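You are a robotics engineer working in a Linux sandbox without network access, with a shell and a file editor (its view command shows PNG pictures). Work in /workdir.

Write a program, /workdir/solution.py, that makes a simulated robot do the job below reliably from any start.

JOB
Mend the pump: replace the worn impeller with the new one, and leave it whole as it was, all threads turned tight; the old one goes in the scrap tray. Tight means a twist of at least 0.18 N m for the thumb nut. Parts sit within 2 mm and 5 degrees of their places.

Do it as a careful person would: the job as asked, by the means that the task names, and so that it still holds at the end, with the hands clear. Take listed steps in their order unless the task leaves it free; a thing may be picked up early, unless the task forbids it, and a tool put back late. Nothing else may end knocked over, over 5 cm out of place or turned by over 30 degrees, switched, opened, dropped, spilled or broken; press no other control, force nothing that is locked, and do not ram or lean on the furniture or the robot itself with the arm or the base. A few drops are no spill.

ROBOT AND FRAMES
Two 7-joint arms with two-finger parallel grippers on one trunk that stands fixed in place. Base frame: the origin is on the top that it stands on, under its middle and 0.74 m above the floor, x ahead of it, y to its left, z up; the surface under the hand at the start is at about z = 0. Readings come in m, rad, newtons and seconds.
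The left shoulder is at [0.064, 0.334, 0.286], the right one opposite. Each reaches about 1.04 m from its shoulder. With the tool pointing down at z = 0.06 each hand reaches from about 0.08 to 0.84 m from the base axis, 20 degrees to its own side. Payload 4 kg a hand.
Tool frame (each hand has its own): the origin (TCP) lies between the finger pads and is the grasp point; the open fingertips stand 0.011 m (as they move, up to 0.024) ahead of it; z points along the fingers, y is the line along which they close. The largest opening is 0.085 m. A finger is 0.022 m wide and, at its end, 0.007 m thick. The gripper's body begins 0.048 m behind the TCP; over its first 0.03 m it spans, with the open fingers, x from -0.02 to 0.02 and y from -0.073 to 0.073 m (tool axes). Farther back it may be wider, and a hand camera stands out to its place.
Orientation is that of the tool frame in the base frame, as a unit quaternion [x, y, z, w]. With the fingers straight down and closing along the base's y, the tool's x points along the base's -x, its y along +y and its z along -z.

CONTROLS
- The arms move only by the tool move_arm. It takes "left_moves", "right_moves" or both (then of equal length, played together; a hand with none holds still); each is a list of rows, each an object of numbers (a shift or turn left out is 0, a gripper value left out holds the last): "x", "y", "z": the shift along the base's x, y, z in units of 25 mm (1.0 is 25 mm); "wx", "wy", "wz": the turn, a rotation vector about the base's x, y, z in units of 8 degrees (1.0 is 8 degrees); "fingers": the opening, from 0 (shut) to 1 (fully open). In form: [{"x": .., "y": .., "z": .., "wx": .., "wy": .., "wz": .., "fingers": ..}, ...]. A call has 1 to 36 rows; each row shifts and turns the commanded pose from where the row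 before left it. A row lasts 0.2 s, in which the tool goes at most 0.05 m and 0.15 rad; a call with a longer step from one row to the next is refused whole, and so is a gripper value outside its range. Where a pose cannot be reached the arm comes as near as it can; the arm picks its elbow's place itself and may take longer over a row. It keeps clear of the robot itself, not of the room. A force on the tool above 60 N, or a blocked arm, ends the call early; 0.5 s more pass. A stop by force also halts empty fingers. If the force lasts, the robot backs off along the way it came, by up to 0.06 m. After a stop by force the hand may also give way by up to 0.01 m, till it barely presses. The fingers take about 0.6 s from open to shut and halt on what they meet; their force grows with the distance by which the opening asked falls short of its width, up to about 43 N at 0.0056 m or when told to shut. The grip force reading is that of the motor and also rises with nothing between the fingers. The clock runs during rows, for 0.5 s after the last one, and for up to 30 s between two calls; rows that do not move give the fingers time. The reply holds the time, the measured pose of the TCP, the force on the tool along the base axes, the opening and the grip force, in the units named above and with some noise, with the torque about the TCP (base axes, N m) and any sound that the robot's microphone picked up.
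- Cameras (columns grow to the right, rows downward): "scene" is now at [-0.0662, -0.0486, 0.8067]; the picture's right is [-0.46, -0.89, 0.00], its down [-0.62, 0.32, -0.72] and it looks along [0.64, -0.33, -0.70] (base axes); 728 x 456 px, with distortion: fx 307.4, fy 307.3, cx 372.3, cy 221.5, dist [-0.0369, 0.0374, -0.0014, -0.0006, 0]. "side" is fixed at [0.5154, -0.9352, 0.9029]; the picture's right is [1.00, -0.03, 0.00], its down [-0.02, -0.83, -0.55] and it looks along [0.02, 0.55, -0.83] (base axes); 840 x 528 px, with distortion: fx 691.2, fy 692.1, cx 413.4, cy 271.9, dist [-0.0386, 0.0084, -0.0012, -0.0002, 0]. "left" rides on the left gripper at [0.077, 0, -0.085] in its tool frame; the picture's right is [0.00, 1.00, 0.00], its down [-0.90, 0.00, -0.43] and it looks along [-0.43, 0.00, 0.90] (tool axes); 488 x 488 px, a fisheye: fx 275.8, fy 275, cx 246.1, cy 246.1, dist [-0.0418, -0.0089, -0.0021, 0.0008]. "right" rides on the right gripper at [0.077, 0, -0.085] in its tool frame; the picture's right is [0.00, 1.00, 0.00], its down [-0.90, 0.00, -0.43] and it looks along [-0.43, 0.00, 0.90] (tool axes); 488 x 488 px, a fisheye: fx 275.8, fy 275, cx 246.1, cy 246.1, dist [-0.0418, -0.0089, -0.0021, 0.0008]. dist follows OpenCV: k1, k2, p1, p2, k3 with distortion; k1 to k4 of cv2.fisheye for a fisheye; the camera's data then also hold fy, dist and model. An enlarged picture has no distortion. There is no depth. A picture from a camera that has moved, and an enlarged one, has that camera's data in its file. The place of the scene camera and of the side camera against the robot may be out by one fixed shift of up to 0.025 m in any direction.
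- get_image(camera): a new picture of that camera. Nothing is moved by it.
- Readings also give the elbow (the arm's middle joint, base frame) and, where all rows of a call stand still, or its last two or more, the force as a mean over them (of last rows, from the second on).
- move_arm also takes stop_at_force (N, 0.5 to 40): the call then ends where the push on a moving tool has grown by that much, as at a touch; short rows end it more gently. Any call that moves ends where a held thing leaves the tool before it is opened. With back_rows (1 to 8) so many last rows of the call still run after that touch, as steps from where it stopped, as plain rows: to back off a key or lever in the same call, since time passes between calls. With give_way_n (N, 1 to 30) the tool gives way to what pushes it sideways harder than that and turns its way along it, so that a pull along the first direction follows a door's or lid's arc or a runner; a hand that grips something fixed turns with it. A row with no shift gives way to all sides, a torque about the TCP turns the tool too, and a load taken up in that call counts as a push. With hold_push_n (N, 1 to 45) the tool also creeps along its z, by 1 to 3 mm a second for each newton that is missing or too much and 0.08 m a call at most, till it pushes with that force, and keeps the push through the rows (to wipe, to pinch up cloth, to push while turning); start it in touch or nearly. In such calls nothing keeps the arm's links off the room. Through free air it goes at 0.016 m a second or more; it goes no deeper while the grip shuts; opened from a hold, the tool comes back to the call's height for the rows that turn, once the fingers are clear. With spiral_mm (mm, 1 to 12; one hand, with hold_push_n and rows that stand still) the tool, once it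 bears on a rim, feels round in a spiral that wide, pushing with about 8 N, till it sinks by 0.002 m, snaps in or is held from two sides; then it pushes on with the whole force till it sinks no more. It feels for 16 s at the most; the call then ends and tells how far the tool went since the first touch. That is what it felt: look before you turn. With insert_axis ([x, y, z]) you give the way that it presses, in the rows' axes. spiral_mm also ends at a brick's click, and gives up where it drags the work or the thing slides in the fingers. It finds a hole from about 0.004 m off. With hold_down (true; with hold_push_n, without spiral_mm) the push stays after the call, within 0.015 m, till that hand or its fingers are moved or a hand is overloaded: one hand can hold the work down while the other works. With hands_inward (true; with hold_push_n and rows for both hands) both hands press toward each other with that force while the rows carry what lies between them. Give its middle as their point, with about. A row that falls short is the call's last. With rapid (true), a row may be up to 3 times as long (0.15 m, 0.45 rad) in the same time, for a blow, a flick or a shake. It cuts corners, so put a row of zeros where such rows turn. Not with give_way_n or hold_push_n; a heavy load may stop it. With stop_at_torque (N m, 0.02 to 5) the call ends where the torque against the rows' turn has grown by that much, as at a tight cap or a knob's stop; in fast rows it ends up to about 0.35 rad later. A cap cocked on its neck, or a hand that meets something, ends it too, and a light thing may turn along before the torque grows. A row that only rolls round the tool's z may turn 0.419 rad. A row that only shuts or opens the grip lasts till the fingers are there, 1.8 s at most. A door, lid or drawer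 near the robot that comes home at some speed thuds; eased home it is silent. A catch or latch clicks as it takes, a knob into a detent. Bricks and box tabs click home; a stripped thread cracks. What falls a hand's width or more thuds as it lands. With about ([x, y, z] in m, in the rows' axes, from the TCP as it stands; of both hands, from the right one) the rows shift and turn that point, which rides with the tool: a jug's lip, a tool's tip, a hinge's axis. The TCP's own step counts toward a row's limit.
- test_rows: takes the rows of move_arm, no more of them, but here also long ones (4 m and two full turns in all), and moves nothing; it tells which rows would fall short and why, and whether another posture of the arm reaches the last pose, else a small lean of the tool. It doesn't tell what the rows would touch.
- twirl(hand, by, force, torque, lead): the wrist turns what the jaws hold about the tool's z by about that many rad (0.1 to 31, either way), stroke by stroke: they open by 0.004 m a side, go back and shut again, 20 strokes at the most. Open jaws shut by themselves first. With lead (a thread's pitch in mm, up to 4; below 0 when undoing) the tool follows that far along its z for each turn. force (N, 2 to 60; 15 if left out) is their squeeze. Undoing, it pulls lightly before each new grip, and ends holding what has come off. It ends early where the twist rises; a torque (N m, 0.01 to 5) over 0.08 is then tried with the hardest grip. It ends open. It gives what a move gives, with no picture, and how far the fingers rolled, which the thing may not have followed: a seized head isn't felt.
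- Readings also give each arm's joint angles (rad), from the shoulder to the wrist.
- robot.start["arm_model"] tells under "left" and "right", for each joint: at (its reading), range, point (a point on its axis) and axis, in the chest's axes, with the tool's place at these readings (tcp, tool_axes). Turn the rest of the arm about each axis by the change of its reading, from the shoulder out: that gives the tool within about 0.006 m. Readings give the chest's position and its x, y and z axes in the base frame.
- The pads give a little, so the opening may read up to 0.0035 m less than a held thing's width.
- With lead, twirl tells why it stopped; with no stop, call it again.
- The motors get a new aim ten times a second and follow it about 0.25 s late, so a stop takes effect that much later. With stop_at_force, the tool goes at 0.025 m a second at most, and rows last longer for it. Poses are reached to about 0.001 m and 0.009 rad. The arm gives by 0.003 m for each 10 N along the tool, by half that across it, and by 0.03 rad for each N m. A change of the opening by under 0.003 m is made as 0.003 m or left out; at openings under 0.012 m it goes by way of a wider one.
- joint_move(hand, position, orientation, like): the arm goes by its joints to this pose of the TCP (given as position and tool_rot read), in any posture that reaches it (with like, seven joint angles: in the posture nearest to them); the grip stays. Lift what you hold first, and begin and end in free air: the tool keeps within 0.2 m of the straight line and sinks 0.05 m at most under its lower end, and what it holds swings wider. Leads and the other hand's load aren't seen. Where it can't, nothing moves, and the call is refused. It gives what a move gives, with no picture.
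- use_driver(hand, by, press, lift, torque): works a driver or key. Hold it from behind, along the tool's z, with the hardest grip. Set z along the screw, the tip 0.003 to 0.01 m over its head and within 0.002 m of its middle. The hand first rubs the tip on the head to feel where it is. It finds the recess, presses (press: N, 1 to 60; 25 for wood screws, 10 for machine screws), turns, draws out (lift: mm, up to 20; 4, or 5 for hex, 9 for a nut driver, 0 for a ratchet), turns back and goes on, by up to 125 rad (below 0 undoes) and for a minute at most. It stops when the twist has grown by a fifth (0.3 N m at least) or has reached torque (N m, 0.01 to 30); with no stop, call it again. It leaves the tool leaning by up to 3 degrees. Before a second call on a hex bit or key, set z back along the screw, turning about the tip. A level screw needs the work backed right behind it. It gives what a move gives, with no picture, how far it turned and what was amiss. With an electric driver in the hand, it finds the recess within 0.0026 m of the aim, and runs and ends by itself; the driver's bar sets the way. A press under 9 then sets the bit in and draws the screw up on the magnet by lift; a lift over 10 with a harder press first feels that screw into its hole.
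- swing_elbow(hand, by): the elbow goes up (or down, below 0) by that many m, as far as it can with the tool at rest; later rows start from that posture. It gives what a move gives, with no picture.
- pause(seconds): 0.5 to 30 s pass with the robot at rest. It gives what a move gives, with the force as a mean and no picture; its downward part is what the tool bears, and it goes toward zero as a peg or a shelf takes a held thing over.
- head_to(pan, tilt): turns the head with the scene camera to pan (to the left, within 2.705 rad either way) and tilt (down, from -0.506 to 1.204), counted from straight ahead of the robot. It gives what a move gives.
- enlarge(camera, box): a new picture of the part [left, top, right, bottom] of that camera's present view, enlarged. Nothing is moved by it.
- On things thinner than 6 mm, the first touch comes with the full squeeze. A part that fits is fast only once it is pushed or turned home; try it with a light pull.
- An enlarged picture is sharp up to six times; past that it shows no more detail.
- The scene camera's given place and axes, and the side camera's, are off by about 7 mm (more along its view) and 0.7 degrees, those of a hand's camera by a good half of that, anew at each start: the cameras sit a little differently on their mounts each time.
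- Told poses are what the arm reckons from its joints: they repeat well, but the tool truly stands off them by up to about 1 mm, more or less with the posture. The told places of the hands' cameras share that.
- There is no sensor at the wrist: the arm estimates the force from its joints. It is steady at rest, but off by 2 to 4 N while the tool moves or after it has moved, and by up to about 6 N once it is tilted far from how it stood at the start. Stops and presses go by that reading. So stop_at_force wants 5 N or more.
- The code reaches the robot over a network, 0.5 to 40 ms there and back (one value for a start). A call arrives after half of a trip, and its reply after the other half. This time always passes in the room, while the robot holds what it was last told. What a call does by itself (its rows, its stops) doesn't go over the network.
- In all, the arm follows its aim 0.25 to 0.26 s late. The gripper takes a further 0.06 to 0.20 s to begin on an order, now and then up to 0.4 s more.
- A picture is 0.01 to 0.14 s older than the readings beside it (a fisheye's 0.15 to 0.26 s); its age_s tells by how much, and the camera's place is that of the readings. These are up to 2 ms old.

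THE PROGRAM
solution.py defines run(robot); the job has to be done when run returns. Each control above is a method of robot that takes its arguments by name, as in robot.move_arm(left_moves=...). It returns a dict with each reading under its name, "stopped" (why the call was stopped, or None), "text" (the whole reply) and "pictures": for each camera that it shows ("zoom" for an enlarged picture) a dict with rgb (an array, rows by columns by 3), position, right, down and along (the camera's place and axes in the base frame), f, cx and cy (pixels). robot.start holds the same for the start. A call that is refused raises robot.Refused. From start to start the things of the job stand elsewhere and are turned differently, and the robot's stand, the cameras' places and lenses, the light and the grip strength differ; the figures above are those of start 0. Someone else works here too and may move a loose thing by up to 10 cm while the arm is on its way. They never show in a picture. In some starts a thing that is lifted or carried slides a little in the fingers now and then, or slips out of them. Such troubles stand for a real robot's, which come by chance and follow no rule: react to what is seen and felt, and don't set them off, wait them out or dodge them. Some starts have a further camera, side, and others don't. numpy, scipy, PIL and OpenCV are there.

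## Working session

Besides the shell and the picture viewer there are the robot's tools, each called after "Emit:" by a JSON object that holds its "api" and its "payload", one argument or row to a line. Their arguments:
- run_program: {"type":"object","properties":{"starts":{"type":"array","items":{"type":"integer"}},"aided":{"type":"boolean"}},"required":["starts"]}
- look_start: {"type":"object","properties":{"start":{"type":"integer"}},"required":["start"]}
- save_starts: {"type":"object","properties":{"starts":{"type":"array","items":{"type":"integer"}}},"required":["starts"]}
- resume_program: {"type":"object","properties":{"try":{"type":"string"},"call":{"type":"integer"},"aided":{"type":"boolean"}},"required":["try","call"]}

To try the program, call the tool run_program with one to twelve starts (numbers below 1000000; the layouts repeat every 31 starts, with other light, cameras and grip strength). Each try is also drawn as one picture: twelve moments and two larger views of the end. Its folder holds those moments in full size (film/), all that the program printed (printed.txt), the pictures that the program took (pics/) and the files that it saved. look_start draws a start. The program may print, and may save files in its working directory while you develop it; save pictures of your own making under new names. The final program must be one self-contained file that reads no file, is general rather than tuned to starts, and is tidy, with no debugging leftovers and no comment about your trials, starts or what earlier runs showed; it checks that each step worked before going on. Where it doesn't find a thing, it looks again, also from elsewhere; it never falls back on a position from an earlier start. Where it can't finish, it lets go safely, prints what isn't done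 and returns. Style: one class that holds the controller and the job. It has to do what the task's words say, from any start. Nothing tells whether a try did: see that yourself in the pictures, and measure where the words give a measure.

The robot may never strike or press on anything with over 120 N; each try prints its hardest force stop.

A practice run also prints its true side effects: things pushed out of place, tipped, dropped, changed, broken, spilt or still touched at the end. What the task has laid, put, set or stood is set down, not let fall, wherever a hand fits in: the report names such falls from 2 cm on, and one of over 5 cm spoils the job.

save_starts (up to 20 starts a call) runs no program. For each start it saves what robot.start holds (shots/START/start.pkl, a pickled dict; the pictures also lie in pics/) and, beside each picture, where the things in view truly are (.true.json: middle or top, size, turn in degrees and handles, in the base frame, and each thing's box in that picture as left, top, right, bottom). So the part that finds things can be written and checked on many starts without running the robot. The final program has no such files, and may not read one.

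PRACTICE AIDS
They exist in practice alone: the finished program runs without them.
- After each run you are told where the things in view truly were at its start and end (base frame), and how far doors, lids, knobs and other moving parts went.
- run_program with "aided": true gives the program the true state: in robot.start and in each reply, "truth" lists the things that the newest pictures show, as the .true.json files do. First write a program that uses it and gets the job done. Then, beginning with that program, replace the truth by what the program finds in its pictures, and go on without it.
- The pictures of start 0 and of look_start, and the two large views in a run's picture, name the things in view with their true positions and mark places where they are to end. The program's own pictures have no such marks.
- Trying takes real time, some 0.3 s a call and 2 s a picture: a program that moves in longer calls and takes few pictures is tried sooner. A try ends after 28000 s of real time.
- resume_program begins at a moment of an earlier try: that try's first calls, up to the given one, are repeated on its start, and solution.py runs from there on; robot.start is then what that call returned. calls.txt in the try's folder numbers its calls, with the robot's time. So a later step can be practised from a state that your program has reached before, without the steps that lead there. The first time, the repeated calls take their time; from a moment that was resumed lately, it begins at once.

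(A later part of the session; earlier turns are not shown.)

```bash
cd /workdir && sed -n 1,420p src/d_job.py
```

```text
class PumpRepair:
    """Replaces the pump's impeller with one hand, going by that hand's camera and by touch.

    A hitch raises RuntimeError, a thing that has left the fingers InterruptedError, and one that is lost LookupError.
    """

    FOUND, SURE = 0.45, 0.72  # how well a model has to fit a picture to count, and to need no second guess

    def __init__(self, robot):
        self.robot, self.state = robot, robot.start
        self.hand = self.aim = self.yaw = None
        self.shoulder = self.wrist = self.upper_arm = self.forearm = self.winding = self.most_bend = None
        self.lens = self.camera = self.ground = None
        self.mount, self.light = np.eye(4), np.ones(3)
        self.cells = self.free = self.foreign = None
        self.place, self.missed = {}, []
        self.held = self.in_hand = self.hold_width = self.hold_lean = None

    # ------------------------------------------------------------ the arm

    def choose_hand(self, hand):
        self.hand = hand
        self.robot.hand = hand  # dev
        self.aim = self.tool()
        model = self.robot.start["arm_model"][hand]
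        joints = np.array(model["point"])
        self.shoulder = joints[1] + self.state["chest position"]
        self.upper_arm, self.forearm = norm(joints[3] - joints[1]), norm(joints[5] - joints[3])
        self.wrist = -UP * norm(joints[5] - model["tcp"])
        self.winding = -np.sign(np.dot(model["tool_axes"][2], model["axis"][6]))
        self.most_bend = model["range"][5][1]
        self.lens = picture(self.robot.start["pictures"][hand])
        self.camera = inverse(self.tool(self.robot.start)) @ self.lens["told"]

    def reading(self, name):
        return np.array(self.state[f"{self.hand}_{name}"])

    def opening(self):
        return float(self.reading("gripper_width"))

    def tool(self, state=None):
        place, turned = ((state or self.state)[f"{self.hand}_{name}"] for name in ("position", "tool_rot"))
        return frame(place, Rotation.from_quat(turned).as_matrix())

    def log(self, *what):  # dev
        t = self.tool()  # dev
        heard = [x for x in self.state["text"].split("\n") if x.startswith("heard")]  # dev
        print(f"{self.state['t']:6.1f} #{self.robot.count}", *[np.round(np.array(w, float), 2).tolist() if isinstance(w, (np.ndarray, float, np.floating)) else w for w in what], "|", (t[:3, 3] / MM).round(1), "yaw %.0f" % np.degrees(heading(t)), "F", self.reading("ft_force"), "w", round(self.opening() / MM, 1), "j7", self.reading("joint angles")[6], "el", self.reading("elbow").round(2), *heard, (self.state["stopped"] or "")[:75], file=self.robot.out, flush=True)  # dev
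        if what[0].isupper() and what[0] not in ("PUMP", "ELBOW", "SLIP" * (self.robot.events[-1:] > [] and "DROP" in self.robot.events[-1])): self.robot.events.append(f"#{self.robot.count} " + " ".join(str(w) for w in what[:2] if isinstance(w, str)))  # dev

    def show(self, pose):  # dev
        p = inverse(self.place["pump"]) @ pose  # dev
        return f"[{(p[:3, 3] / MM).round(1)} tilt {np.degrees(tilt_of(p)):.1f} yaw {np.degrees(yaw_of(p)):.1f}]"  # dev

    def play(self, rows, **options):
        """Sends rows to the arm; returns why it was stopped, if it was."""
        self.state = self.robot.move_arm(**{f"{self.hand}_moves": rows}, **options)
        if self.state["stopped"] and not options or "heard" in self.state["text"]: self.log("   .")  # dev
        if self.state["stopped"]:
            self.aim = self.tool()
        self.check_hold()
        return self.state["stopped"]

    def check_hold(self):
        gone = "left the tool" in (self.state["stopped"] or "")
        if self.held and (gone or self.opening() < 0.6 * self.hold_width):
            name, self.held = self.held, None
            self.place[name] = self.tool() @ self.in_hand
            self.log("SLIP", name, self.show(self.place[name]))  # dev
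            raise InterruptedError(f"the {name} slips out of the fingers")

    def step(self, shift=(0, 0, 0), turning=(0, 0, 0), count=1, **options):
        """Shifts and turns the commanded pose in `count` equal rows."""
        shift, turning = np.array(shift, float) / count, np.array(turning, float) / count
        while count:
            rows = min(count, 36)
            count -= rows
            self.aim = frame(self.aim[:3, 3] + shift * rows, turn(turning * rows) @ self.aim[:3, :3])
            if self.play([row_of(shift, turning)] * rows, **options):
                break
        return self.state["stopped"]

    def rise(self, by, pace=0.02):
        return self.step(UP * by, count=int(abs(by) / pace) + 1)

    def back_off(self, by):
        """Draws the tool back along its own axis."""
        return self.step(-self.aim[:3, 2] * by, count=int(by / 0.02) + 1)

    def roll(self, by, pace=0.4):
        """Rolls the tool about its own axis, anticlockwise as seen from above."""
        return self.step(turning=-self.aim[:3, 2] * by, count=int(abs(by) / pace) + 1)

    def fingers(self, width):
        self.play([{"fingers": float(np.clip(width / 0.085, 0, 1))}])

    def rest(self):
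        self.state = self.robot.pause(seconds=0.5)
        self.check_hold()

    def twist(self, pose):
        """About how far the last joint is wound at a pose: 0 with the camera on the side away from the shoulder."""
        inward = self.shoulder - pose[:3, 3]
        return wrap(heading(pose) - np.arctan2(inward[1], inward[0]))

    def roll_between(self, start, target):
        """The large roll that leads from one pose to another, the way round that the last joint allows.

        Near the table a small roll is never made the long way round.
        """
        upright = swing(start[:3, 2], target[:3, 2]) @ start[:3, :3]
        short = -turn_of(upright.T @ target[:3, :3])[2]
        wound = self.winding * self.reading("joint angles")[6]
        wound += wrap(self.twist(start) - wound) / 2
        allowed = wrap(wound + self.twist(target) - self.twist(start)) - wound
        by = allowed + wrap(short - allowed)
        return 0.0 if abs(by if start[2, 3] > 0.17 else short) < 0.6 else by

    def go(self, target, pace=0.03, **options):
        """Goes straight to a pose; a large roll comes first."""
        by = self.roll_between(self.aim, target)
        if by:
            self.roll(by)
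        shift, turning = between(self.aim, target)
        return self.step(shift, turning, int(max(norm(shift) / pace, norm(turning) / 0.13)) + 1, **options)

    def arrive(self, target):
        """Goes to a pose in free air and makes sure that the tool is there."""
        for _ in range(2):
            stopped = self.go(target, 0.02 if self.held else 0.035)
            shift, turning = between(self.tool(), target)
            if not stopped and norm(shift) < 3 * MM and norm(turning) < 0.03:
                return
            self.log("SHORT", shift / MM, turning)  # dev
            self.raise_elbow()
            self.aim = self.tool()
        raise RuntimeError("the arm does not get where it has to go")

    def raise_elbow(self):
        self.state = self.robot.swing_elbow(hand=self.hand, by=0.3)
        self.log("ELBOW")  # dev
        self.check_hold()

    def ease_posture(self):
        """Brings a shoulder that has flipped over back round, high above the table, and raises a low elbow."""
        angles = self.reading("joint angles")
        if angles[1] < 0 and abs(angles[0]) > np.pi / 2:
            self.go(self.leaning(shifted(self.aim, UP * max(0, self.place["pump"][2, 3] + 0.35 - self.aim[2, 3]))))
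            angles = self.reading("joint angles")
            angles[:3] = wrap(angles[0] + np.pi), -angles[1], wrap(angles[2] + np.pi)
            with suppress(self.robot.Refused):
                self.state = self.robot.joint_move(hand=self.hand, position=self.reading("position").tolist(),
                                                   orientation=self.reading("tool_rot").tolist(), like=angles.tolist())
            self.aim = self.tool()
            self.log("UNFLIP", self.reading("joint angles"))  # dev
        axis = unit(apply(self.aim, self.wrist) - self.shoulder)
        out, top = (unit(way - axis * (way @ axis)) for way in (self.reading("elbow") - self.shoulder, UP))
        if out @ top < 0.65:
            self.raise_elbow()

    def in_reach(self, pose, spare=0.0):
        """Whether a pose keeps the arm from being stretched, folded or overbent, and its joints from flipping."""
        out, upper, fore = apply(pose, self.wrist) - self.shoulder, self.upper_arm, self.forearm
        if not 0.35 * (upper + fore) + spare < norm(out) < 0.955 * (upper + fore) - spare:
            return False
        steepest = np.arcsin(unit(out)[2]) - np.arccos((out @ out + fore ** 2 - upper ** 2) / (2 * norm(out) * fore))
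        slope = np.arctan2(pose[2, 2], pose[:2, 2] @ unit(out[:2]))
        bend = np.arccos(pose[:3, 2] @ np.r_[unit(out[:2]) * np.cos(steepest), np.sin(steepest)])
        return slope < steepest - 0.1 and bend < self.most_bend - 0.1 and norm(out - UP * upper) > fore + 0.045

    def leaning(self, pose, about=None):
        """The pose, leant about a point (or its own place) by as little as brings it well within reach."""
        about = pose[:3, 3] if about is None else about
        axis = unit(np.cross(about - self.shoulder, UP))
        poses = [frame(about, turn(axis * angle)) @ shifted(pose, -about)
                 for angle in np.radians(sorted(range(-30, 46, 3), key=abs))]
        return next(filter(self.in_reach, poses), pose)

    def way_over(self, target):
        """The poses that lead up and across, above everything on the table, to the spot over a target."""
        shift, turning = between(self.aim, target)
        if norm(shift[:2]) < 0.012 and norm(turning) < 0.3:
            return []
        points = gripper_points(0.0)
        if self.held:
            points = np.vstack([points, apply(self.in_hand, corners(PARTS[self.held]["solids"]))])
        hang = max(-(spun(points, angle) @ pose[2, :3]).min()
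                   for pose in (self.aim, target) for angle in range(0, 360, 45))
        top = max(apply(pose, corners(solids))[:, 2].max() for solids, pose in self.bodies(self.held))
        height = max(top + hang + 0.028, self.place["pump"][2, 3] + 0.175)
        return [self.leaning(shifted(pose, UP * max(0, height - pose[2, 3]))) for pose in (self.aim, target)]

    def travel(self, target):
        for pose in self.way_over(target):
            self.arrive(pose)
            if not self.held:
                self.ease_posture()
        self.arrive(target)

    def can_travel(self, target):
        """Whether the arm's joints allow the way to a pose, with some roll to spare there."""
        rows, pose = [], self.aim
        for goal in (*self.way_over(target), target):
            by = self.roll_between(pose, goal)
            rows += [row_of(np.zeros(3), -pose[:3, 2] * by / 3)] * 3
            rows.append(row_of(*between(pose @ level((0, 0, 0), -by), goal)))
            pose = goal
        rows += [row_of(np.zeros(3), target[:3, 2] * by) for by in (0.4, -0.8)]
        text = self.robot.test_rows(**{f"{self.hand}_moves": rows})["text"]  # dev
        self.log("test", np.degrees([heading(target), np.arcsin(target[2, 0])]), text[:150])  # dev
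        return "short" not in self.robot.test_rows(**{f"{self.hand}_moves": rows})["text"]

    # ------------------------------------------------------------ looking

    def look(self, point=None, span=None):
        """A picture of the hand's camera: all of its view, or enlarged to `span` either side of a point."""
        self.rest()
        if point is None:
            data = self.robot.get_image(camera=self.hand)["pictures"][self.hand]
        else:
            lens = dict(self.lens, pose=self.tool() @ self.camera @ self.mount)
            size = len(lens["rgb"]) - 1
            half = int(np.clip(span / pixel_size(lens, point), size / 12, size / 3))
            u, v = np.clip(project(lens, point)[0], half, size - half).astype(int).tolist()
            box = [u - half, v - half, u + half, v + half]
            data = self.robot.enlarge(camera=self.hand, box=box)["pictures"]["zoom"]
        return picture(data, self.mount, [(gripper_solids(self.opening()), self.tool())], self.light)

    def look_at(self, name, pose):
        return self.look(middle_of(name, pose), 1.25 * PARTS[name]["radius"] + 0.012)

    def bodies(self, *but):
        """The solids and poses of the known things."""
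        known = dict(self.place, **({self.held: self.tool() @ self.in_hand} if self.held else {}))
        return [(PARTS[name]["solids"], pose) for name, pose in known.items() if name not in but]

    def match(self, name, pose, pic, sigma, **options):
        """Fits a thing to a picture; returns how well it fits, from 0 to 1, and its pose."""
        solids, others = PARTS[name]["solids"], self.bodies(name)
        share, pose = best(fit(solids, pose @ level((0, 0, 0), spin), [pic], sigma, self.ground, others, **options)
                           for spin in PARTS[name]["spins"])
        sunk = lowest(solids, pose) < self.place["pump"][2, 3] - 4 * MM
        alike = -pose[2, 2] if boss_on_top(name, pose, pic) else likeness(solids, pose, pic, self.ground, others)
        return 0.0 if sunk else share * (1 + alike) / 2, pose

    def match_lying(self, name, pose, pic, propped=False):
        rock = 0.25 if propped else 0.004 if tilt_of(pose) < 0.1 else 0.1
        sink = 15 * MM if propped else MM / 2 if pose[2, 3] < 0.07 else 3 * MM
        sigma = [8 * MM, 8 * MM, sink, rock, rock, 0.15]
        merit, pose = self.match(name, pose, pic, sigma, reach=7 * MM)
        return (merit, pose) if merit > self.SURE else self.match(name, pose, pic, sigma, reach=7 * MM)

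    def floor_at(self, points, name):
        """The heights at which a thing would come to lie at these points: on the table or on a known thing."""
        return np.fmax(heights_of(self.bodies(name), np.reshape(points, (1, -1, 3)))[0], self.place["pump"][2, 3])

    def landings(self, name, pose, pic):
        """The poses along a picture's line of sight through a pose in which the thing lies on something."""
        ray, points = pic["pose"][:3, 3] - middle_of(name, pose), apply(pose, corners(PARTS[name]["solids"]))
        shifts = np.outer(self.place["pump"][2, 3] + np.arange(0, 0.13, 2 * MM) - points[:, 2].min(), ray / ray[2])
        gaps = distance((points + shifts[:, None]).reshape(-1, 3), self.bodies(name)).reshape(len(shifts), -1)
        free = (gaps > -0.7 * MM).all(1)
        return [shifted(pose, shift) for shift in shifts[free & ~np.r_[False, free[:-1]]]] or [pose]

    def hits(self, name, pic, near, radius, ways=("upright",)):
        """Where a picture may show a thing that lies in one of these ways, best first; `near` is on its floor."""
        kind = PARTS[name]
        rests = [shifted(rest, UP * near[2]) for way in ways for rest in kind[way]]
        found = search(kind["solids"], rests, evidence(kind["solids"], pic, self.ground, self.bodies(name)),
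                       near, radius, by_shape, 0.15)
        return [hit for hit in found if hit[0] > 0.3 and self.on_table(name, hit[1])]

    def on_table(self, name, pose):
        """Whether a pose lies on the open table rather than on the leaflet, the wall or the floor."""
        ring = middle_of(name, pose) + MM * drum((PARTS[name]["radius"] / MM + 20, 0))
        return self.foreign[self.cell_of(ring)].mean() < 0.5

    def sight(self, name, pose):
        """Measures a thing that should lie near this pose; tells whether it is there."""
        pic = self.look_at(name, pose)
        foot = np.r_[middle_of(name, pose)[:2], lowest(PARTS[name]["solids"], pose)]
        fits = [self.match_lying(name, pose, pic)]
        if fits[0][0] < self.SURE or tilt_of(pose) > 0.2:
            fits += [self.match_lying(name, guess, pic) for _, hit in self.hits(name, pic, foot, 0, ON_THE_FLAT)[:8]
                     for guess in self.landings(name, hit, pic)]
        merit, pose = best(fits)
        if merit < self.SURE and name != "tray":
            guesses = [self.landings(name, hit, pic)[-1] for _, hit in self.hits(name, pic, foot, 0, ["propped"])[:10]]
            propped = best(self.match_lying(name, guess, pic, True) for guess in (pose, *guesses))
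            propped = best([propped, self.match_lying(name, propped[1] @ PARTS[name]["turned_over"], pic, True)])
            merit, pose = propped if propped[0] > merit + 0.08 else (merit, pose)
            fits.append(propped)  # dev
        self.robot.note(name, pic, PARTS[name]["solids"], (pose, merit), self.ground, self.bodies(name))  # dev
        self.log("sight", name, self.show(pose), merit, np.array([f[0] for f in fits]))  # dev
        found = merit > self.FOUND + 0.15 * (tilt_of(pose) > 0.2)
        if found:
            self.place[name] = pose
        return found

    def find(self, name, near):
        """Searches for a loose thing, about a point first and then all round the pump."""
        self.log("FIND", name)  # dev
        pump = self.place["pump"]
        self.place[name] = level(np.r_[near[:2], pump[2, 3]])
        around = apply(pump, [(0, -0.05, 0), (-0.2, -0.02, 0), (0.15, -0.05, 0)])
        for index, spot in enumerate([self.place[name][:3, 3]] * 2 + list(around) * 2):
            above = pointing_down(spot + UP * 0.27, self.yaw + self.winding * (index % 4) * 1.1)
            with suppress(RuntimeError):
                self.travel(self.leaning(above))
            if not self.held:
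                self.fingers(0.085)
            pic = self.look()
            for _, pose in apart(self.hits(name, pic, spot, 0.3, ON_THE_FLAT), 0.04)[:3]:
                self.log("find", name, _, self.show(pose))  # dev
                if self.sight(name, self.landings(name, pose, pic)[-1]):
                    return
        raise LookupError(f"the {name} is not to be found")

    def sight_neighbours(self, name):
        """Measures the loose things round this one anew, since they may have been pushed."""
        for other, pose in list(self.place.items()):
            if other != name and not self.seated(other) and norm((pose - self.place[name])[:3, 3]) < 0.11:
                self.sight(other, pose)

    def sight_held(self):
        """Measures how the held thing sits between the fingers; tells whether it shows there."""
        name = self.held
        pic = self.look_at(name, self.tool() @ self.in_hand)
        tool, sigma = self.tool(), np.array([3 * MM, MM, 2 * MM, 0.01, 0.08, 0.08])
        axes = tool[:3, :3] @ turn([0, np.arctan2(*self.in_hand[[0, 2], 2]), 0])
        merit, pose = self.match(name, tool @ self.in_hand, pic, sigma, axes=axes)
        if merit < 0.55:
            pads = UP * (finger_reach(self.hold_width) - 8 * MM)
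            slid = [tool @ frame(pads + np.array([x, 0, z]) * MM, turn([0, angle, 0])) @ shifted(self.in_hand, -pads)
                    for x, z, angle in product((-5, 5), (-5, 5), (-0.4, 0, 0.4))]
            merit, pose = best([(merit, pose)] + [self.match(name, guess, pic, 2 * sigma, axes=axes, reach=7 * MM)
                                                  for guess in slid])
            self.log("SLID", name)  # dev
        self.robot.note(name, pic, PARTS[name]["solids"], (pose, merit), self.ground, self.bodies(name))  # dev
        before = self.in_hand  # dev
        if merit > self.FOUND:
            self.in_hand = inverse(tool) @ pose
        self.log("held", name, before[:3, 3] / MM, "->", self.in_hand[:3, 3] / MM, np.degrees(self.in_hand[:2, 2]), merit)  # dev
        return merit > self.FOUND

    def sight_seat(self, name):
        """Measures a part's seat from where the hand is now, which takes out the arm's own small errors there."""
        pump = self.place["pump"]
        names = [other for other in ("pump", "housing") if other in self.place and self.seated(other)]
        solids = joined([(PARTS[other]["solids"], PARTS[other]["seat"]) for other in names])
        pic = self.look(self.seat(name)[:3, 3], 0.075)
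        share, pose = fit(solids, pump, [pic], [MM, MM, 1e-5, 1e-5, 1e-5, 0.005], self.ground, self.bodies(*names),
                          reach=2 * MM)
        self.robot.note("pump", pic, solids, (pose, share), self.ground, self.bodies(*names))  # dev
        self.log("seat", self.show(pose @ PARTS[name]["seat"]), share)  # dev
        return (pose if share > self.FOUND else pump) @ PARTS[name]["seat"]

    def sight_seated(self, name, guess):
        """Measures a part that should be on its seat; tells whether it shows there."""
        pic = self.look_at(name, guess)
        merit, pose = self.match(name, guess, pic, [MM, MM, 3 * MM, 0.02, 0.02, 0.15])
        self.robot.note(name, pic, PARTS[name]["solids"], (pose, merit), self.ground, self.bodies(name))  # dev
        self.log("seated", name, self.show(pose), merit)  # dev
        if merit > self.FOUND:
            self.place[name] = pose
        return merit > self.FOUND

    def seat(self, name):
        return self.place["pump"] @ PARTS[name]["seat"]

    def above_seat(self, name):
        return (self.place[name] - self.seat(name))[2, 3]

    def seated(self, name):
        """Whether a part is at its seat, or above it on its stud or shaft."""
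        return norm((self.place[name] - self.seat(name))[:2, 3]) < 5 * MM and self.above_seat(name) > -0.01

    def in_tray(self, name):
        return (np.abs(middle_of(name, inverse(self.place["tray"]) @ self.place[name])) < [0.05, 0.035, 0.026]).all()

    # ------------------------------------------------------------ getting to know the work place

    def spot_pump(self):
        """Finds the pump roughly in the hands' pictures and takes the hand on whose side it stands."""
        for attempt in range(4):
            found = []
            for hand in ("right", "left"):
                self.choose_hand(hand)
                if attempt:
                    self.arrive(pointing_down(self.aim[:3, 3] + UP * 0.03, heading(self.aim) + np.pi / 2))
                pic = self.look()
                hits = search(WHOLE, PARTS["pump"]["upright"], pic, self.aim[:3, 3], 0.3 + 0.1 * attempt, by_colour)
                for score, pose in apart(hits, 0.1)[:2]:
                    colours, shown = colours_at(pic, grid(pose[:3, 3], 0.005, 26), [(WHOLE, pose)])
                    ground = np.median(colours[shown], 0)
                    share, pose = fit(WHOLE, pose, [pic], [0.02, 0.02, 1e-5, 1e-5, 1e-5, 0.2], ground, reach=15 * MM)
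                    across = pose[1, 3] * np.sign(self.shoulder[1]) < -0.05
                    found.append((score + share - across, hand, pose, pic, ground))
            merit, hand, pose, pic, ground = best(found)
            if merit > 0.6:
                self.choose_hand(hand)
                self.light = light_on(pic, WHOLE, pose)
                self.ground = ground / self.light
                self.place["pump"] = pose
                self.log("spot", np.array([f[0] for f in found]))  # dev
                return dict(pic, rgb=(pic["rgb"] / self.light).astype(np.float32))
        raise LookupError("the pump is not to be found")

    def stow_other_hand(self):
        """Draws the idle hand toward its shoulder, out of the working arm's way."""
        working = self.hand
        self.choose_hand("left" if working == "right" else "right")
        self.go(shifted(self.aim, 0.18 * unit((self.shoulder - self.aim[:3, 3]) * [1, 1, 0])))
        self.choose_hand(working)

    def measure_pump(self):
        """Measures the pump and the camera's mount from four sides; returns the wide pictures taken there."""
        pump = self.place["pump"]
```

```bash
cd /workdir && sed -n 420,730p src/d_job.py
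```

```text
        pump = self.place["pump"]
        self.arrive(frame(np.r_[pump[:2, 3], self.aim[2, 3]], self.aim[:3, :3]))
        for height in (0.23, 0.26, 0.21):
            self.yaw, self.mount, near, wide = yaw_of(pump) + np.pi / 2 * self.winding, np.eye(4), [], []
            for angle, aside in ((-40, 0.05), (40, -0.06), (120, 0.06), (195, -0.05)):
                view = pointing_down(apply(pump, UP * height), self.yaw + self.winding * np.radians(angle))
                self.arrive(view @ frame([-0.015, aside, 0]))
                near.append(self.look(apply(pump, UP * 0.08), 0.1))
                wide.append(self.look())
                self.log("view")  # dev
            for reach in (20 * MM, 10 * MM, 5 * MM):
                share, pump = fit(WHOLE, pump, near, [0.02, 0.02, 1e-4, 1e-5, 1e-5, 0.1], self.ground, reach=reach,
                                  mount=self.mount)
            self.log("PUMP", pump[:3, 3] / MM, np.degrees(yaw_of(pump)), share, self.mount[:3, 3] / MM, np.degrees(turn_of(self.mount[:3, :3])))  # dev
            if share > 0.55:
                self.place["pump"], self.yaw = pump, yaw_of(pump) + np.pi / 2 * self.winding
                return wide
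        raise RuntimeError("the pump does not look as it should from near by")

    def survey(self):
        """Finds the things of the job and maps the table."""
        wide = [self.spot_pump()]
        self.stow_other_hand()
        wide += self.measure_pump()
        pump = self.place["pump"]
        self.place.update({name: self.seat(name) for name in ("housing", "worn impeller", *NUTS)})
        for pic in wide:
            pic["pose"] = pic["told"] @ self.mount
        self.map_table(wide)
        for name in ("tray", "new impeller"):
            hits = [hit for pic in wide for hit in self.hits(name, pic, pump[:3, 3], 0.3) if hit[0] > 0.5]
            if hits:
                self.place[name] = best(hits)[1]
                self.log("hit", name, best(hits)[0], self.show(self.place[name]))  # dev
            else:
                self.find(name, pump[:3, 3])
        self.map_table(wide)
        self.robot.map(self)  # dev

    def map_table(self, pics):
        self.cells = grid(self.place["pump"][:3, 3], CELL, 125)
        bare, shown = np.any([self.bare_table(pic) for pic in pics], 0)
        beyond = gaps_to(np.isfinite(heights_of(self.bodies(), self.cells))) > 0.15
        self.free, self.foreign = bare, (shown | beyond) & ~bare

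    def bare_table(self, pic):
        """The cells of the map where a picture shows the bare table, and all those that it shows."""
        colours, shown = colours_at(pic, self.cells, self.bodies())
        shown = gaps_to(~shown) > 2.5 * CELL
        off = tones(colours) - tones(self.ground)
        return shown & (np.linalg.norm(off[..., 1:], axis=2) < 0.13) & (np.abs(off[..., 0] + 0.1) < 0.4), shown

    def room(self, *but):
        """For heights a centimetre apart, the distance of each cell from what stands higher than that.

        Unknown things are taken to rise steeply from their outline, as the leaning leaflet does.
        """
        heights = np.nan_to_num(heights_of(self.bodies(self.held, *but), self.cells) - self.cells[..., 2])
        heights = np.maximum(heights, np.minimum(2.2 * gaps_to(~self.foreign), 0.28))
        return np.array([np.minimum(gaps_to(heights > 0.01 * layer + MM), 1) for layer in range(30)])

    def cell_of(self, points):
        index = np.round((points - self.cells[0, 0])[..., :2] / CELL).astype(int)
        return tuple(np.moveaxis(np.clip(index, 0, len(self.cells) - 1), -1, 0))

    def clearance(self, room, pose, width):
        """How far the gripper, open or shut on this width, stays from everything at this pose and just behind it."""
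        points = np.vstack([gripper_points(round(width + play, 3)) for play in (0, 0.014)])
        points = apply(pose, np.vstack([points, points - UP * 0.02, points - UP * 0.04]))
        layer = np.clip((points[:, 2] - self.cells[0, 0, 2] - 2 * MM) / 0.01, 0, len(room) - 1).astype(int)
        return room[(layer, *self.cell_of(points))].min()

    # ------------------------------------------------------------ picking up and setting down

    def has_missed(self, grasp):
        """Whether a grip much like this one has just failed."""
        return any(norm(shift) < 0.015 and norm(turning) < 0.3
                   for shift, turning in (between(grasp, failed) for failed in self.missed))

    def straight_grasp(self, name):
        """The tool's pose for taking an upright thing from above, turned to where the gripper has room; or None."""
        pose, kind, room = self.place[name], PARTS[name], self.room(name)
        own = yaw_of(pose) + np.pi / 2 * self.winding if name == "housing" else self.yaw
        grasps = [pointing_down(apply(pose, UP * kind["grip"]), own + self.winding * angle)
                  for angle in np.radians(sorted(range(-45, 315, 15), key=abs))]
        gaps = np.array([self.clearance(room, grasp, kind["width"]) * (not self.has_missed(grasp)) for grasp in grasps])
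        index = 0 if self.seated(name) else np.argmax(np.minimum(gaps, 0.02) - 2e-4 * np.arange(len(gaps)))
        self.log("grasp", name, index, gaps[index] / MM)  # dev
        roomy = gaps[index] > 5 * MM or self.seated(name)
        return grasps[index] if roomy and tilt_of(pose) < 0.2 and self.in_reach(grasps[index]) else None

    def leaning_grasp(self, name):
        """The pose, width and play for gripping a thing that lies tipped or cramped, a tight fit last; or None."""
        room, bare_room = self.room(name), self.room(*self.place)
        options = [(grasp, width) for grasp, width in leaning_grasps(name, self.place[name])
                   if self.in_reach(grasp) and not self.has_missed(grasp)]
        own, every = (np.vstack([apply(pose, skin(solids)) for solids, pose in bodies])
                      for bodies in ([(PARTS[name]["solids"], self.place[name])], self.bodies()))
        for space, margin, points, play in ((room, 0.012, own, 0.012), (room, 3 * MM, own, 0.012),
                                            (bare_room, 3 * MM, every, 6 * MM)):
            for grasp, width in options:
                way_in = [grasp @ frame(-UP * back) for back in (0, 0.01, 0.02, 0.035)]
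                if (self.clearance(space, grasp, width) > margin
                        and distance(apply(grasp, gripper_points(width + play)), self.bodies(name)).min() > 0
                        and all(distance(points, [(gripper_solids(width + 3 * MM), pose)]).min() > 0 for pose in way_in)
                        and self.can_travel(grasp)):
                    self.log("LEANING", name, width, np.degrees(np.arcsin(grasp[2, 0])), margin / MM, len(points))  # dev
                    return grasp, width, play
        return None

    def drag_clear(self, name):
        """Sets the shut fingertips on top of a thing that cannot be gripped and draws it toward the open."""
        points = apply(self.place[name], corners(PARTS[name]["solids"]))
        top = points[points[:, 2] > points[:, 2].max() - MM].mean(0)
        room = self.room(name)[int((points[:, 2].min() - self.cells[0, 0, 2]) / 0.01 + 0.9)]
        raised, ways = points[points[:, 2] > points[:, 2].min() + 3 * MM], []
        for way in (spun(np.array([0.016, 0, 0]), angle) for angle in range(0, 360, 15)):
            swept = np.vstack([raised + way * share for share in np.linspace(0.2, 1, 9)])
            blocked = (distance(swept, self.bodies(name)) < 0).mean()
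            ways.append((np.minimum(room[self.cell_of(points + way)], 0.03).mean() - blocked, way))
        way = best(ways)[1]
        poses = [pointing_down(top + UP * finger_reach(0), self.yaw + self.winding * angle)
                 for angle in np.radians(sorted(range(-45, 315, 15), key=abs))]
        gap, pose = best((min(distance(apply(pose, gripper_points(0.0)), self.bodies(name)).min(), 4 * MM,
                              self.clearance(self.room(*self.place), pose, 0.0)), pose) for pose in poses)
        self.log("DRAG", name, way / MM, gap / MM, top / MM)  # dev
        if gap <= 0 or not self.in_reach(pose):
            raise RuntimeError(f"the {name} lies where the fingers cannot get at it")
        self.fingers(0)
        self.travel(shifted(pose, UP * 0.02))
        self.touch_down(pose)
        self.rise(-1.5 * MM)
        self.log("on top")  # dev
        self.step(way, count=8, stop_at_force=10)
        self.log("dragged")  # dev
        self.rise(0.02, 0.005)

    def take(self, name, upright=True):
        """Looks where a thing is now, grips it and lifts it a little.

        If it is wanted upright and lies tipped or cramped, it is first stood up in the open.
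        """
        self.missed = []
        for _ in range(16):
            before, grasp = self.place[name], self.straight_grasp(name)
            above = pointing_down(middle_of(name, before) + UP * (PARTS[name]["radius"] + 0.12), self.yaw)
            self.travel(self.leaning(above) if grasp is None else shifted(grasp, UP * 0.045))
            self.fingers(0.085 if grasp is None else PARTS[name]["width"] + 0.014)
            if not self.sight(name, before):
                self.find(name, before[:3, 3])
                continue
            shift, seated = middle_of(name, self.place[name]) - middle_of(name, before), self.seated(name)
            if norm(shift) > 0.01 or tilt_of(self.place[name]) < 0.2 <= tilt_of(before):
                continue
            if grasp is not None and tilt_of(self.place[name]) < 0.2:
                if self.grip(name, shifted(grasp, shift), PARTS[name]["width"]):
                    return self.draw_off() if seated else self.rise(0.02)
                continue
            self.sight_neighbours(name)
            leaning = self.leaning_grasp(name)
            if leaning is None:
                self.drag_clear(name)
            elif self.grip(name, *leaning):
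                self.rise(0.02)
                if not upright:
                    return None
                self.park()
        raise RuntimeError(f"the {name} could not be picked up")

    def grip(self, name, grasp, width, play=0.012):
        """Comes in on a thing and shuts on it; backs off unless just that thing is between the fingers."""
        back = finger_reach(width) - lowest(PARTS[name]["solids"], inverse(grasp) @ self.place[name]) + 8 * MM
        self.travel(grasp @ frame(-UP * back))
        self.fingers(width + play)
        for _ in range(2):
            self.go(grasp, 0.005, stop_at_force=7)
            if norm(self.tool()[:3, 3] - grasp[:3, 3]) < 2.5 * MM:
                self.fingers(0)
                self.log("grip", name)  # dev
                if -3.5 * MM < self.opening() - width < 1.5 * MM:
                    self.held, self.hold_width, self.hold_lean = name, width, np.arcsin(grasp[2, 0])
                    self.in_hand = squared(name, inverse(self.tool()) @ self.place.pop(name))
                    return True
                self.fingers(width + play)
                break
        self.log("MISSED", name)  # dev
        self.missed.append(grasp)
        self.back_off(back)
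        return False

    def draw_off(self):
        """Draws the held thing straight up off its seat, pulling harder bit by bit while it sits tight."""
        start = self.tool()[2, 3]
        for _ in range(14):
            self.rise(2 * MM)
            self.log("pull")  # dev
            if self.tool()[2, 3] - start > 6 * MM:
                self.rise(0.05 if self.held == "housing" else 0.02, 0.005)
                return
        name = self.held
        self.rise(start - self.aim[2, 3])
        self.let_go()
        raise RuntimeError(f"the {name} does not come off")

    def let_go(self):
        name, self.held = self.held, None
        self.place[name] = self.tool() @ self.in_hand
        self.fingers(self.hold_width + 0.011)

    def holding_at(self, place, yaw, lean=None):
        """The tool's pose, at about this yaw, that has the held thing rest on a place: upright, or with this lean."""
        tool = pointing_down((0, 0, 0), yaw, lean or 0.0)
        if lean is None:
            tool = frame(axes=swing(tool[:3, :3] @ self.in_hand[:3, 2], UP) @ tool[:3, :3])
        thing = tool @ self.in_hand
        return shifted(tool, place - np.r_[middle_of(self.held, thing)[:2], lowest(PARTS[self.held]["solids"], thing)])

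    def touch_down(self, target, depth=5 * MM):
        """Lowers the held thing till it bears; returns how far above the target that is."""
        for _ in range(2):
            self.go(shifted(target, -UP * depth), 0.002, stop_at_force=5)
            shift = (self.tool() - target)[:3, 3]
            self.log("touch", (self.tool() - self.robot.__dict__.get("target", target))[:3, 3] / MM)  # dev
            if shift[2] < 2.5 * MM:
                break
        self.robot.__dict__.pop("target", 0)  # dev
        return shift[2]

    def line_up(self, target, height):
        """Comes down to a height over a target; returns the pose to aim at that makes up for the arm's sideways lag."""
        aim = target
        for above in height + np.array([6, 4, 2, 0]) * MM:
            self.arrive(shifted(aim, UP * above))
            aim = shifted(aim, (target - self.tool())[:3, 3] * [0.7, 0.7, 0])
        return aim

    def parking_leans(self):
        """The tool's leans for setting the held thing down and for taking it up again.

        It is stood up as far as the wrist allows; if that takes a better grip, it is laid down as it lay.
        """
        lean, rest = righting(self.in_hand[:3, 2])
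        if rest < 0.75:
            return lean if rest else None, 0.0
        again = LEANS[0] if lean > 0 else LEANS[-1]
        return self.hold_lean if rest - abs(again - self.hold_lean) < 0.75 else lean, again

    def parking_spot(self):
        """A bare spot near by and a yaw, with room for the held thing and the gripper, away from the table's edges."""
        room, radius = self.room(), PARTS[self.held]["radius"]
        spare, inland = ((gaps - radius)[::3, ::3].ravel()
                         for gaps in (np.minimum(room[0], gaps_to(~self.free)), gaps_to(self.foreign)))
        spots = self.cells[::3, ::3].reshape(-1, 3)
        merit = (np.minimum(spare, 0.045) + 0.6 * np.minimum(inland, 0.1)
                 - 0.1 * np.linalg.norm((spots - self.aim[:3, 3])[:, :2], axis=1))
        yaws = sorted(self.yaw + self.winding * np.radians(range(-30, 330, 30)),
                      key=lambda yaw: abs(self.roll_between(self.aim, pointing_down(self.aim[:3, 3], yaw))))
        lean, lean_again = self.parking_leans()
        for again, margin in ((lean_again, 0.02), (0, 0.02), (0, 7 * MM)):
            untried = list(yaws)
            for spot in spots[[index for index in np.argsort(-merit) if spare[index] > 0.005]]:
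                if not all(self.in_reach(pointing_down(spot + UP * up, 0), 0.01) for up in (0.03, 0.19)):
                    continue
                for yaw in list(untried):
                    poses = self.holding_at(spot, yaw, lean), pointing_down(spot + UP * 0.04, yaw, again)
                    if all(self.in_reach(pose, margin) and self.clearance(room, pose, self.hold_width) > margin
                           for pose in poses):
                        if self.can_travel(poses[0]):
                            return spot, yaw
                        untried.remove(yaw)
        raise RuntimeError(f"there is no room to set the {self.held} down")

    def park(self):
        """Sets the held thing down on the table."""
        name = self.held
        for _ in range(5):
            spot, yaw = self.parking_spot()
            self.travel(shifted(self.holding_at(spot, yaw, self.parking_leans()[0]), UP * 0.09))
            known = self.sight_held()
            bare, shown = self.bare_table(self.look())
            under = np.linalg.norm(self.cells - spot, axis=2) < PARTS[name]["radius"] + 0.01
            self.log("under", (under & shown).sum(), (under & shown & ~bare).sum())  # dev
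            if (under & shown & ~bare).sum() > 12:
                self.free &= ~(under & shown & ~bare)
                continue
            target = self.holding_at(spot, yaw, self.parking_leans()[0])
            self.arrive(shifted(target, UP * (0.02 if known else 0.06)))
            if self.touch_down(target, 0.01) < 0.012 or not known:
                self.let_go()
                self.back_off(0.045)
                if not self.sight(name, settled(name, self.place[name], spot[2])):
                    self.find(name, spot)
                return
            self.free &= ~under
            self.rise(0.03)
        raise RuntimeError(f"the {name} could not be set down")

    def recover(self, name):
        """Finds a thing that has slipped out of the fingers: straight below them, or else anywhere."""
        last, seat = self.place[name], self.seat(name)
        self.fingers(self.hold_width + 0.011)
        self.rise(0.03)
        floor = seat[2, 3] if self.seated(name) else self.floor_at(middle_of(name, last), name)[0]
        if not self.sight(name, settled(name, last, floor)):
            self.find(name, last[:3, 3])
        self.sight_neighbours(name)

    def bring_to_seat(self, drop, bears, yaw):
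        """Threads the held thing on from `drop` above its seat, till it bears at about `bears` above it.

        yaw gives the tool's yaw for the seat's pose. Returns that pose as it was measured.
```

```bash
cd /workdir && sed -n 730,1004p src/d_job.py
```

```text
        yaw gives the tool's yaw for the seat's pose. Returns that pose as it was measured.
        """
        name = self.held
        for attempt in range(9):
            self.travel(shifted(self.holding_at(self.seat(name)[:3, 3], yaw(self.seat(name))), UP * (drop + 0.025)))
            seat = self.sight_seat(name)
            if not self.sight_held() or self.in_hand[2, 2] > -0.97:
                self.log("REGRIP", name)  # dev
                self.park()
                self.take(name)
                continue
            aside = spun(np.array([0.8 * MM, 0, 0]), 144 * attempt) * (attempt > 1)
            target = self.holding_at(seat[:3, 3] + aside + UP * bears, yaw(seat))
            aim = self.line_up(target, drop - bears + 3 * MM)
            self.log("before", (self.tool() - target)[:3, 3] / MM, (aim - target)[:2, 3] / MM)  # dev
            self.robot.target = target  # dev
            if self.touch_down(aim) < 3 * MM:
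                return seat
            self.log("NOT ON", name)  # dev
            self.rise(0.012)
        raise RuntimeError(f"the {name} does not go onto its seat")

    # ------------------------------------------------------------ turning the nuts

    def stroke_start(self, seat, way, height):
        """The tool's pose on a nut that stands this far above its seat, for half turns `way` round."""
        middle = apply(seat, UP * (PARTS[NUTS[0]]["grip"] + max(height - 1.5 * MM, 0)))
        return pointing_down(middle, self.yaw + (self.winding - way) * np.pi / 2)

    def reach_for_nut(self, name, way):
        """Puts the open fingers just over a nut on its stud; returns its seat as measured from there."""
        self.travel(shifted(self.stroke_start(self.seat(name), way, 0), UP * 0.04))
        self.fingers(0.036)
        return self.sight_seat(name)

    def sight_nut(self, name, seat):
        """Measures a nut on its stud; returns how far it stands above its seat and how its lobes are turned."""
        for _ in range(3):
            if self.sight_seated(name, seat):
                return (self.place[name] - seat)[2, 3], yaw_of(self.place[name])
            self.roll(LOBE * self.winding)
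        raise InterruptedError(f"the {name} does not show on its stud")

    def comes_off(self):
        """Pulls lightly at what the fingers hold and tells whether it follows."""
        before = self.tool()[2, 3]
        self.rise(4 * MM)
        self.log("pull", (self.tool()[2, 3] - before) / MM)  # dev
        if self.tool()[2, 3] - before > 2 * MM:
            return True
        self.rise(-4 * MM)
        return False

    def undo_nut(self, name):
        """Turns a nut off its stud, half a turn at a time, and lifts it off."""
        seat, height = self.reach_for_nut(name, 1), max(self.above_seat(name), 0)
        if not any(self.grip(name, self.stroke_start(seat, 1, height), PARTS[name]["width"]) for _ in range(3)):
            raise RuntimeError(f"the {name} could not be gripped")
        for _ in range(30):
            self.rise(PITCH / 2)
            self.roll(np.pi)
            height = min(height + PITCH / 2, THREAD)
            self.in_hand = inverse(self.aim) @ shifted(seat, UP * height)
            if height > 0.8 * THREAD and self.comes_off():
                self.rise(0.02, 0.005)
                return
            self.let_go()
            self.roll(-np.pi)
            self.go(self.stroke_start(seat, 1, height))
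            self.fingers(0)
            self.held = name
        self.let_go()
        raise RuntimeError(f"the {name} does not come off")

    def run_down(self, name, seat, height):
        """Turns a nut down from this height with a light grip, which rides over the lobes once it is snug."""
        for left in np.arange(height, -PITCH / 2 - 1e-6, -PITCH / 2)[:13]:
            self.go(self.stroke_start(seat, -1, left))
            self.fingers(0.022)
            self.log("light", left / MM)  # dev
            if self.opening() < 0.0232:
                self.log("GONE", name)  # dev
                raise InterruptedError(f"the {name} does not stay on its stud")
            self.rise(-PITCH)
            self.roll(-np.pi)
            self.fingers(0.036)

    # ------------------------------------------------------------ the steps of the job

    def remove_nut(self, name):
        if self.seated(name):
            self.undo_nut(name)
            self.park()

    def remove_housing(self, name):
        if norm((self.place[name] - self.seat(name))[:2, 3]) < 0.13:
            self.take(name, upright=False)
            self.park()

    def scrap(self, name):
        """Pulls the worn impeller off and sets it down in the tray."""
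        for _ in range(7):
            if not self.held and self.in_tray(name):
                return
            if not self.held:
                self.take(name, upright=False)
            tray = self.place["tray"]
            nearest = np.clip(apply(inverse(tray), self.shoulder), [-0.022, -0.008, 0.004], [0.022, 0.008, 0.004])
            spot, room = apply(tray, nearest), self.room("tray")
            poses = [self.leaning(self.holding_at(spot, self.yaw + self.winding * angle, 0.0), spot)
                     for angle in np.radians([0, 30, -30, 60, 90, 120, 150, 180])]
            target = max(poses, key=lambda pose: min(self.clearance(room, pose, self.hold_width), 0.02))
            self.travel(self.leaning(shifted(target, UP * 0.07)))
            if not self.sight("tray", tray):
                self.find("tray", tray[:3, 3])
                continue
            before = self.in_hand
            if not self.sight_held():
                self.park()
            elif (norm(apply(self.place["tray"], nearest) - spot) < 6 * MM
                  and norm(between(before, self.in_hand)[0]) < 5 * MM):
                self.arrive(shifted(target, UP * 0.03))
                if self.touch_down(target, 0.01) > 0.014:
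                    self.rise(0.05)
                    continue
                self.let_go()
                self.back_off(0.06)
                if not self.sight(name, settled(name, self.place[name], spot[2])):
                    self.find(name, spot)
        raise RuntimeError(f"the {name} could not be laid in the tray")

    def fit_impeller(self, name):
        """Sets the new impeller on the shaft and presses it till it snaps home."""
        for _ in range(3):
            self.take(name)
            seat = self.bring_to_seat(0.014, MM, lambda seat: self.yaw)
            base, snapped = self.reading("ft_force")[2], False
            while not snapped and self.reading("ft_force")[2] - base < 48 and (self.tool() - self.aim)[2, 3] < 0.035:
                self.rise(-2 * MM)
                self.log("press")  # dev
                snapped = "snap" in self.state["text"]
            self.rise((self.tool() - self.aim)[2, 3] - 2 * MM)
            self.let_go()
            self.rise(0.045)
            if not self.sight_seated(name, level(seat[:3, 3], yaw_of(self.place[name]))):
                raise InterruptedError(f"the {name} does not show on the shaft")
            if self.above_seat(name) < (1.5 * MM if snapped else 0.3 * MM):
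                return
            self.log("NOT HOME", name)  # dev
        raise RuntimeError(f"the {name} does not snap onto the shaft")

    def fit_housing(self, name):
        """Slides the housing down its two studs, with the outlet where it was."""
        for _ in range(3):
            self.take(name)
            seat = self.bring_to_seat(0.048, 0, lambda seat: yaw_of(seat) - yaw_of(frame(axes=DOWN) @ self.in_hand))
            self.rise(-5 * MM)
            self.rise(4 * MM)
            self.let_go()
            self.rise(0.045)
            if not self.sight(name, seat):
                self.find(name, seat[:3, 3])
            shift, turning = between(self.place[name], self.seat(name))
            if norm(shift[:2]) < 2.5 * MM and abs(shift[2]) < 2.5 * MM and norm(turning) < 0.06:
                self.place[name] = self.seat(name)
                return
            self.log("NOT HOME", name)  # dev
        raise RuntimeError(f"the {name} does not sit right")

    def fit_nut(self, name):
        """Starts a nut on its stud and runs it down till it is snug."""
        for _ in range(3):
            if self.seated(name):
                seat = self.reach_for_nut(name, -1)
            else:
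                self.take(name)
                seat = self.bring_to_seat(0.014, THREAD, lambda seat: self.yaw)
                self.let_go()
            height = THREAD
            for _ in range(2):
                self.run_down(name, seat, height)
                height = self.sight_nut(name, seat)[0]
                if height < 1.5 * MM:
                    self.rise(0.04)
                    return
                self.log("HIGH", name)  # dev
            self.rise(0.04)
            self.remove_nut(name)
        raise RuntimeError(f"the {name} does not run down its thread")

    def tighten(self, name):
        """Turns a nut on with the hardest grip till it stays behind the fingers, which takes some 0.4 N m."""
        if not self.seated(name):
            self.fit_nut(name)
        seat = self.reach_for_nut(name, -1)
        for _ in range(12):
            self.go(self.stroke_start(seat, -1, 0), 0.005)
            lobes = self.sight_nut(name, seat)[1]
            self.roll(-((heading(self.aim) - lobes) % LOBE))
            self.fingers(0)
            self.roll(-0.75 * LOBE, 0.05)
            self.fingers(0.036)
            followed = (lobes - self.sight_nut(name, seat)[1] + LOBE / 8) % LOBE - LOBE / 8
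            self.log("followed", np.degrees(followed))  # dev
            if followed < LOBE / 2:
                self.rise(0.04)
                return
            if followed > 0.66 * LOBE:
                self.run_down(name, seat, -PITCH / 4)
        raise RuntimeError(f"the {name} does not get tight")

    # ------------------------------------------------------------ the job

    def persist(self, step, name):
        """Does a step; fetches the part again when it slips out of the fingers, and begins afresh after a hitch."""
        trouble = None
        for _ in range(6):
            try:
                if isinstance(trouble, InterruptedError):
                    self.recover(name)
                elif trouble:
                    self.put_aside()
                return step(name)
            except InterruptedError as slip:
                trouble = slip
            except RuntimeError as hitch:
                self.log("HITCH", str(hitch))  # dev
                trouble = hitch
        raise RuntimeError(trouble)

    def put_aside(self):
        """Lifts the hand and sets down what it still holds."""
        self.rise(0.03)
        if self.held:
            self.sight_held()
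            self.park()

    def withdraw(self):
        """Lets go of everything and takes the hand clear."""
        with suppress(RuntimeError, InterruptedError, LookupError, ValueError, self.robot.Refused):
            self.put_aside()
        with suppress(InterruptedError, self.robot.Refused):
            if self.held:
                self.touch_down(self.aim, self.aim[2, 3] - self.place["pump"][2, 3])
                self.let_go()
        with suppress(self.robot.Refused):
            self.rise(0.07)

    def work(self):
        steps = [*(("take off", self.remove_nut, nut) for nut in NUTS),
                 ("take off", self.remove_housing, "housing"),
                 ("scrap", self.scrap, "worn impeller"),
                 ("fit", self.fit_impeller, "new impeller"),
                 ("put back", self.fit_housing, "housing"),
                 *(("screw on", self.fit_nut, nut) for nut in NUTS),
                 *(("tighten", self.tighten, nut) for nut in NUTS)]
        try:
            del steps[:self.robot.restore(self)]  # dev
            if not self.place:  # dev
                self.survey()  # dev
            #final: self.survey()
            while steps:
                self.robot.keep(self, 10 - len(steps))  # dev
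                self.persist(*steps[0][1:])
                del steps[0]
        except (RuntimeError, LookupError, ValueError, self.robot.Refused) as trouble:
            print(f"Stopped: {trouble}. Not done: " + ", ".join(f"{verb} the {name}" for verb, _, name in steps))
            print(traceback.format_exc(), file=self.robot.out, flush=True)  # dev
        self.withdraw()


def run(robot):
    robot = Spy(robot)  # dev
    PumpRepair(robot).work()
    robot.save()  # dev
```

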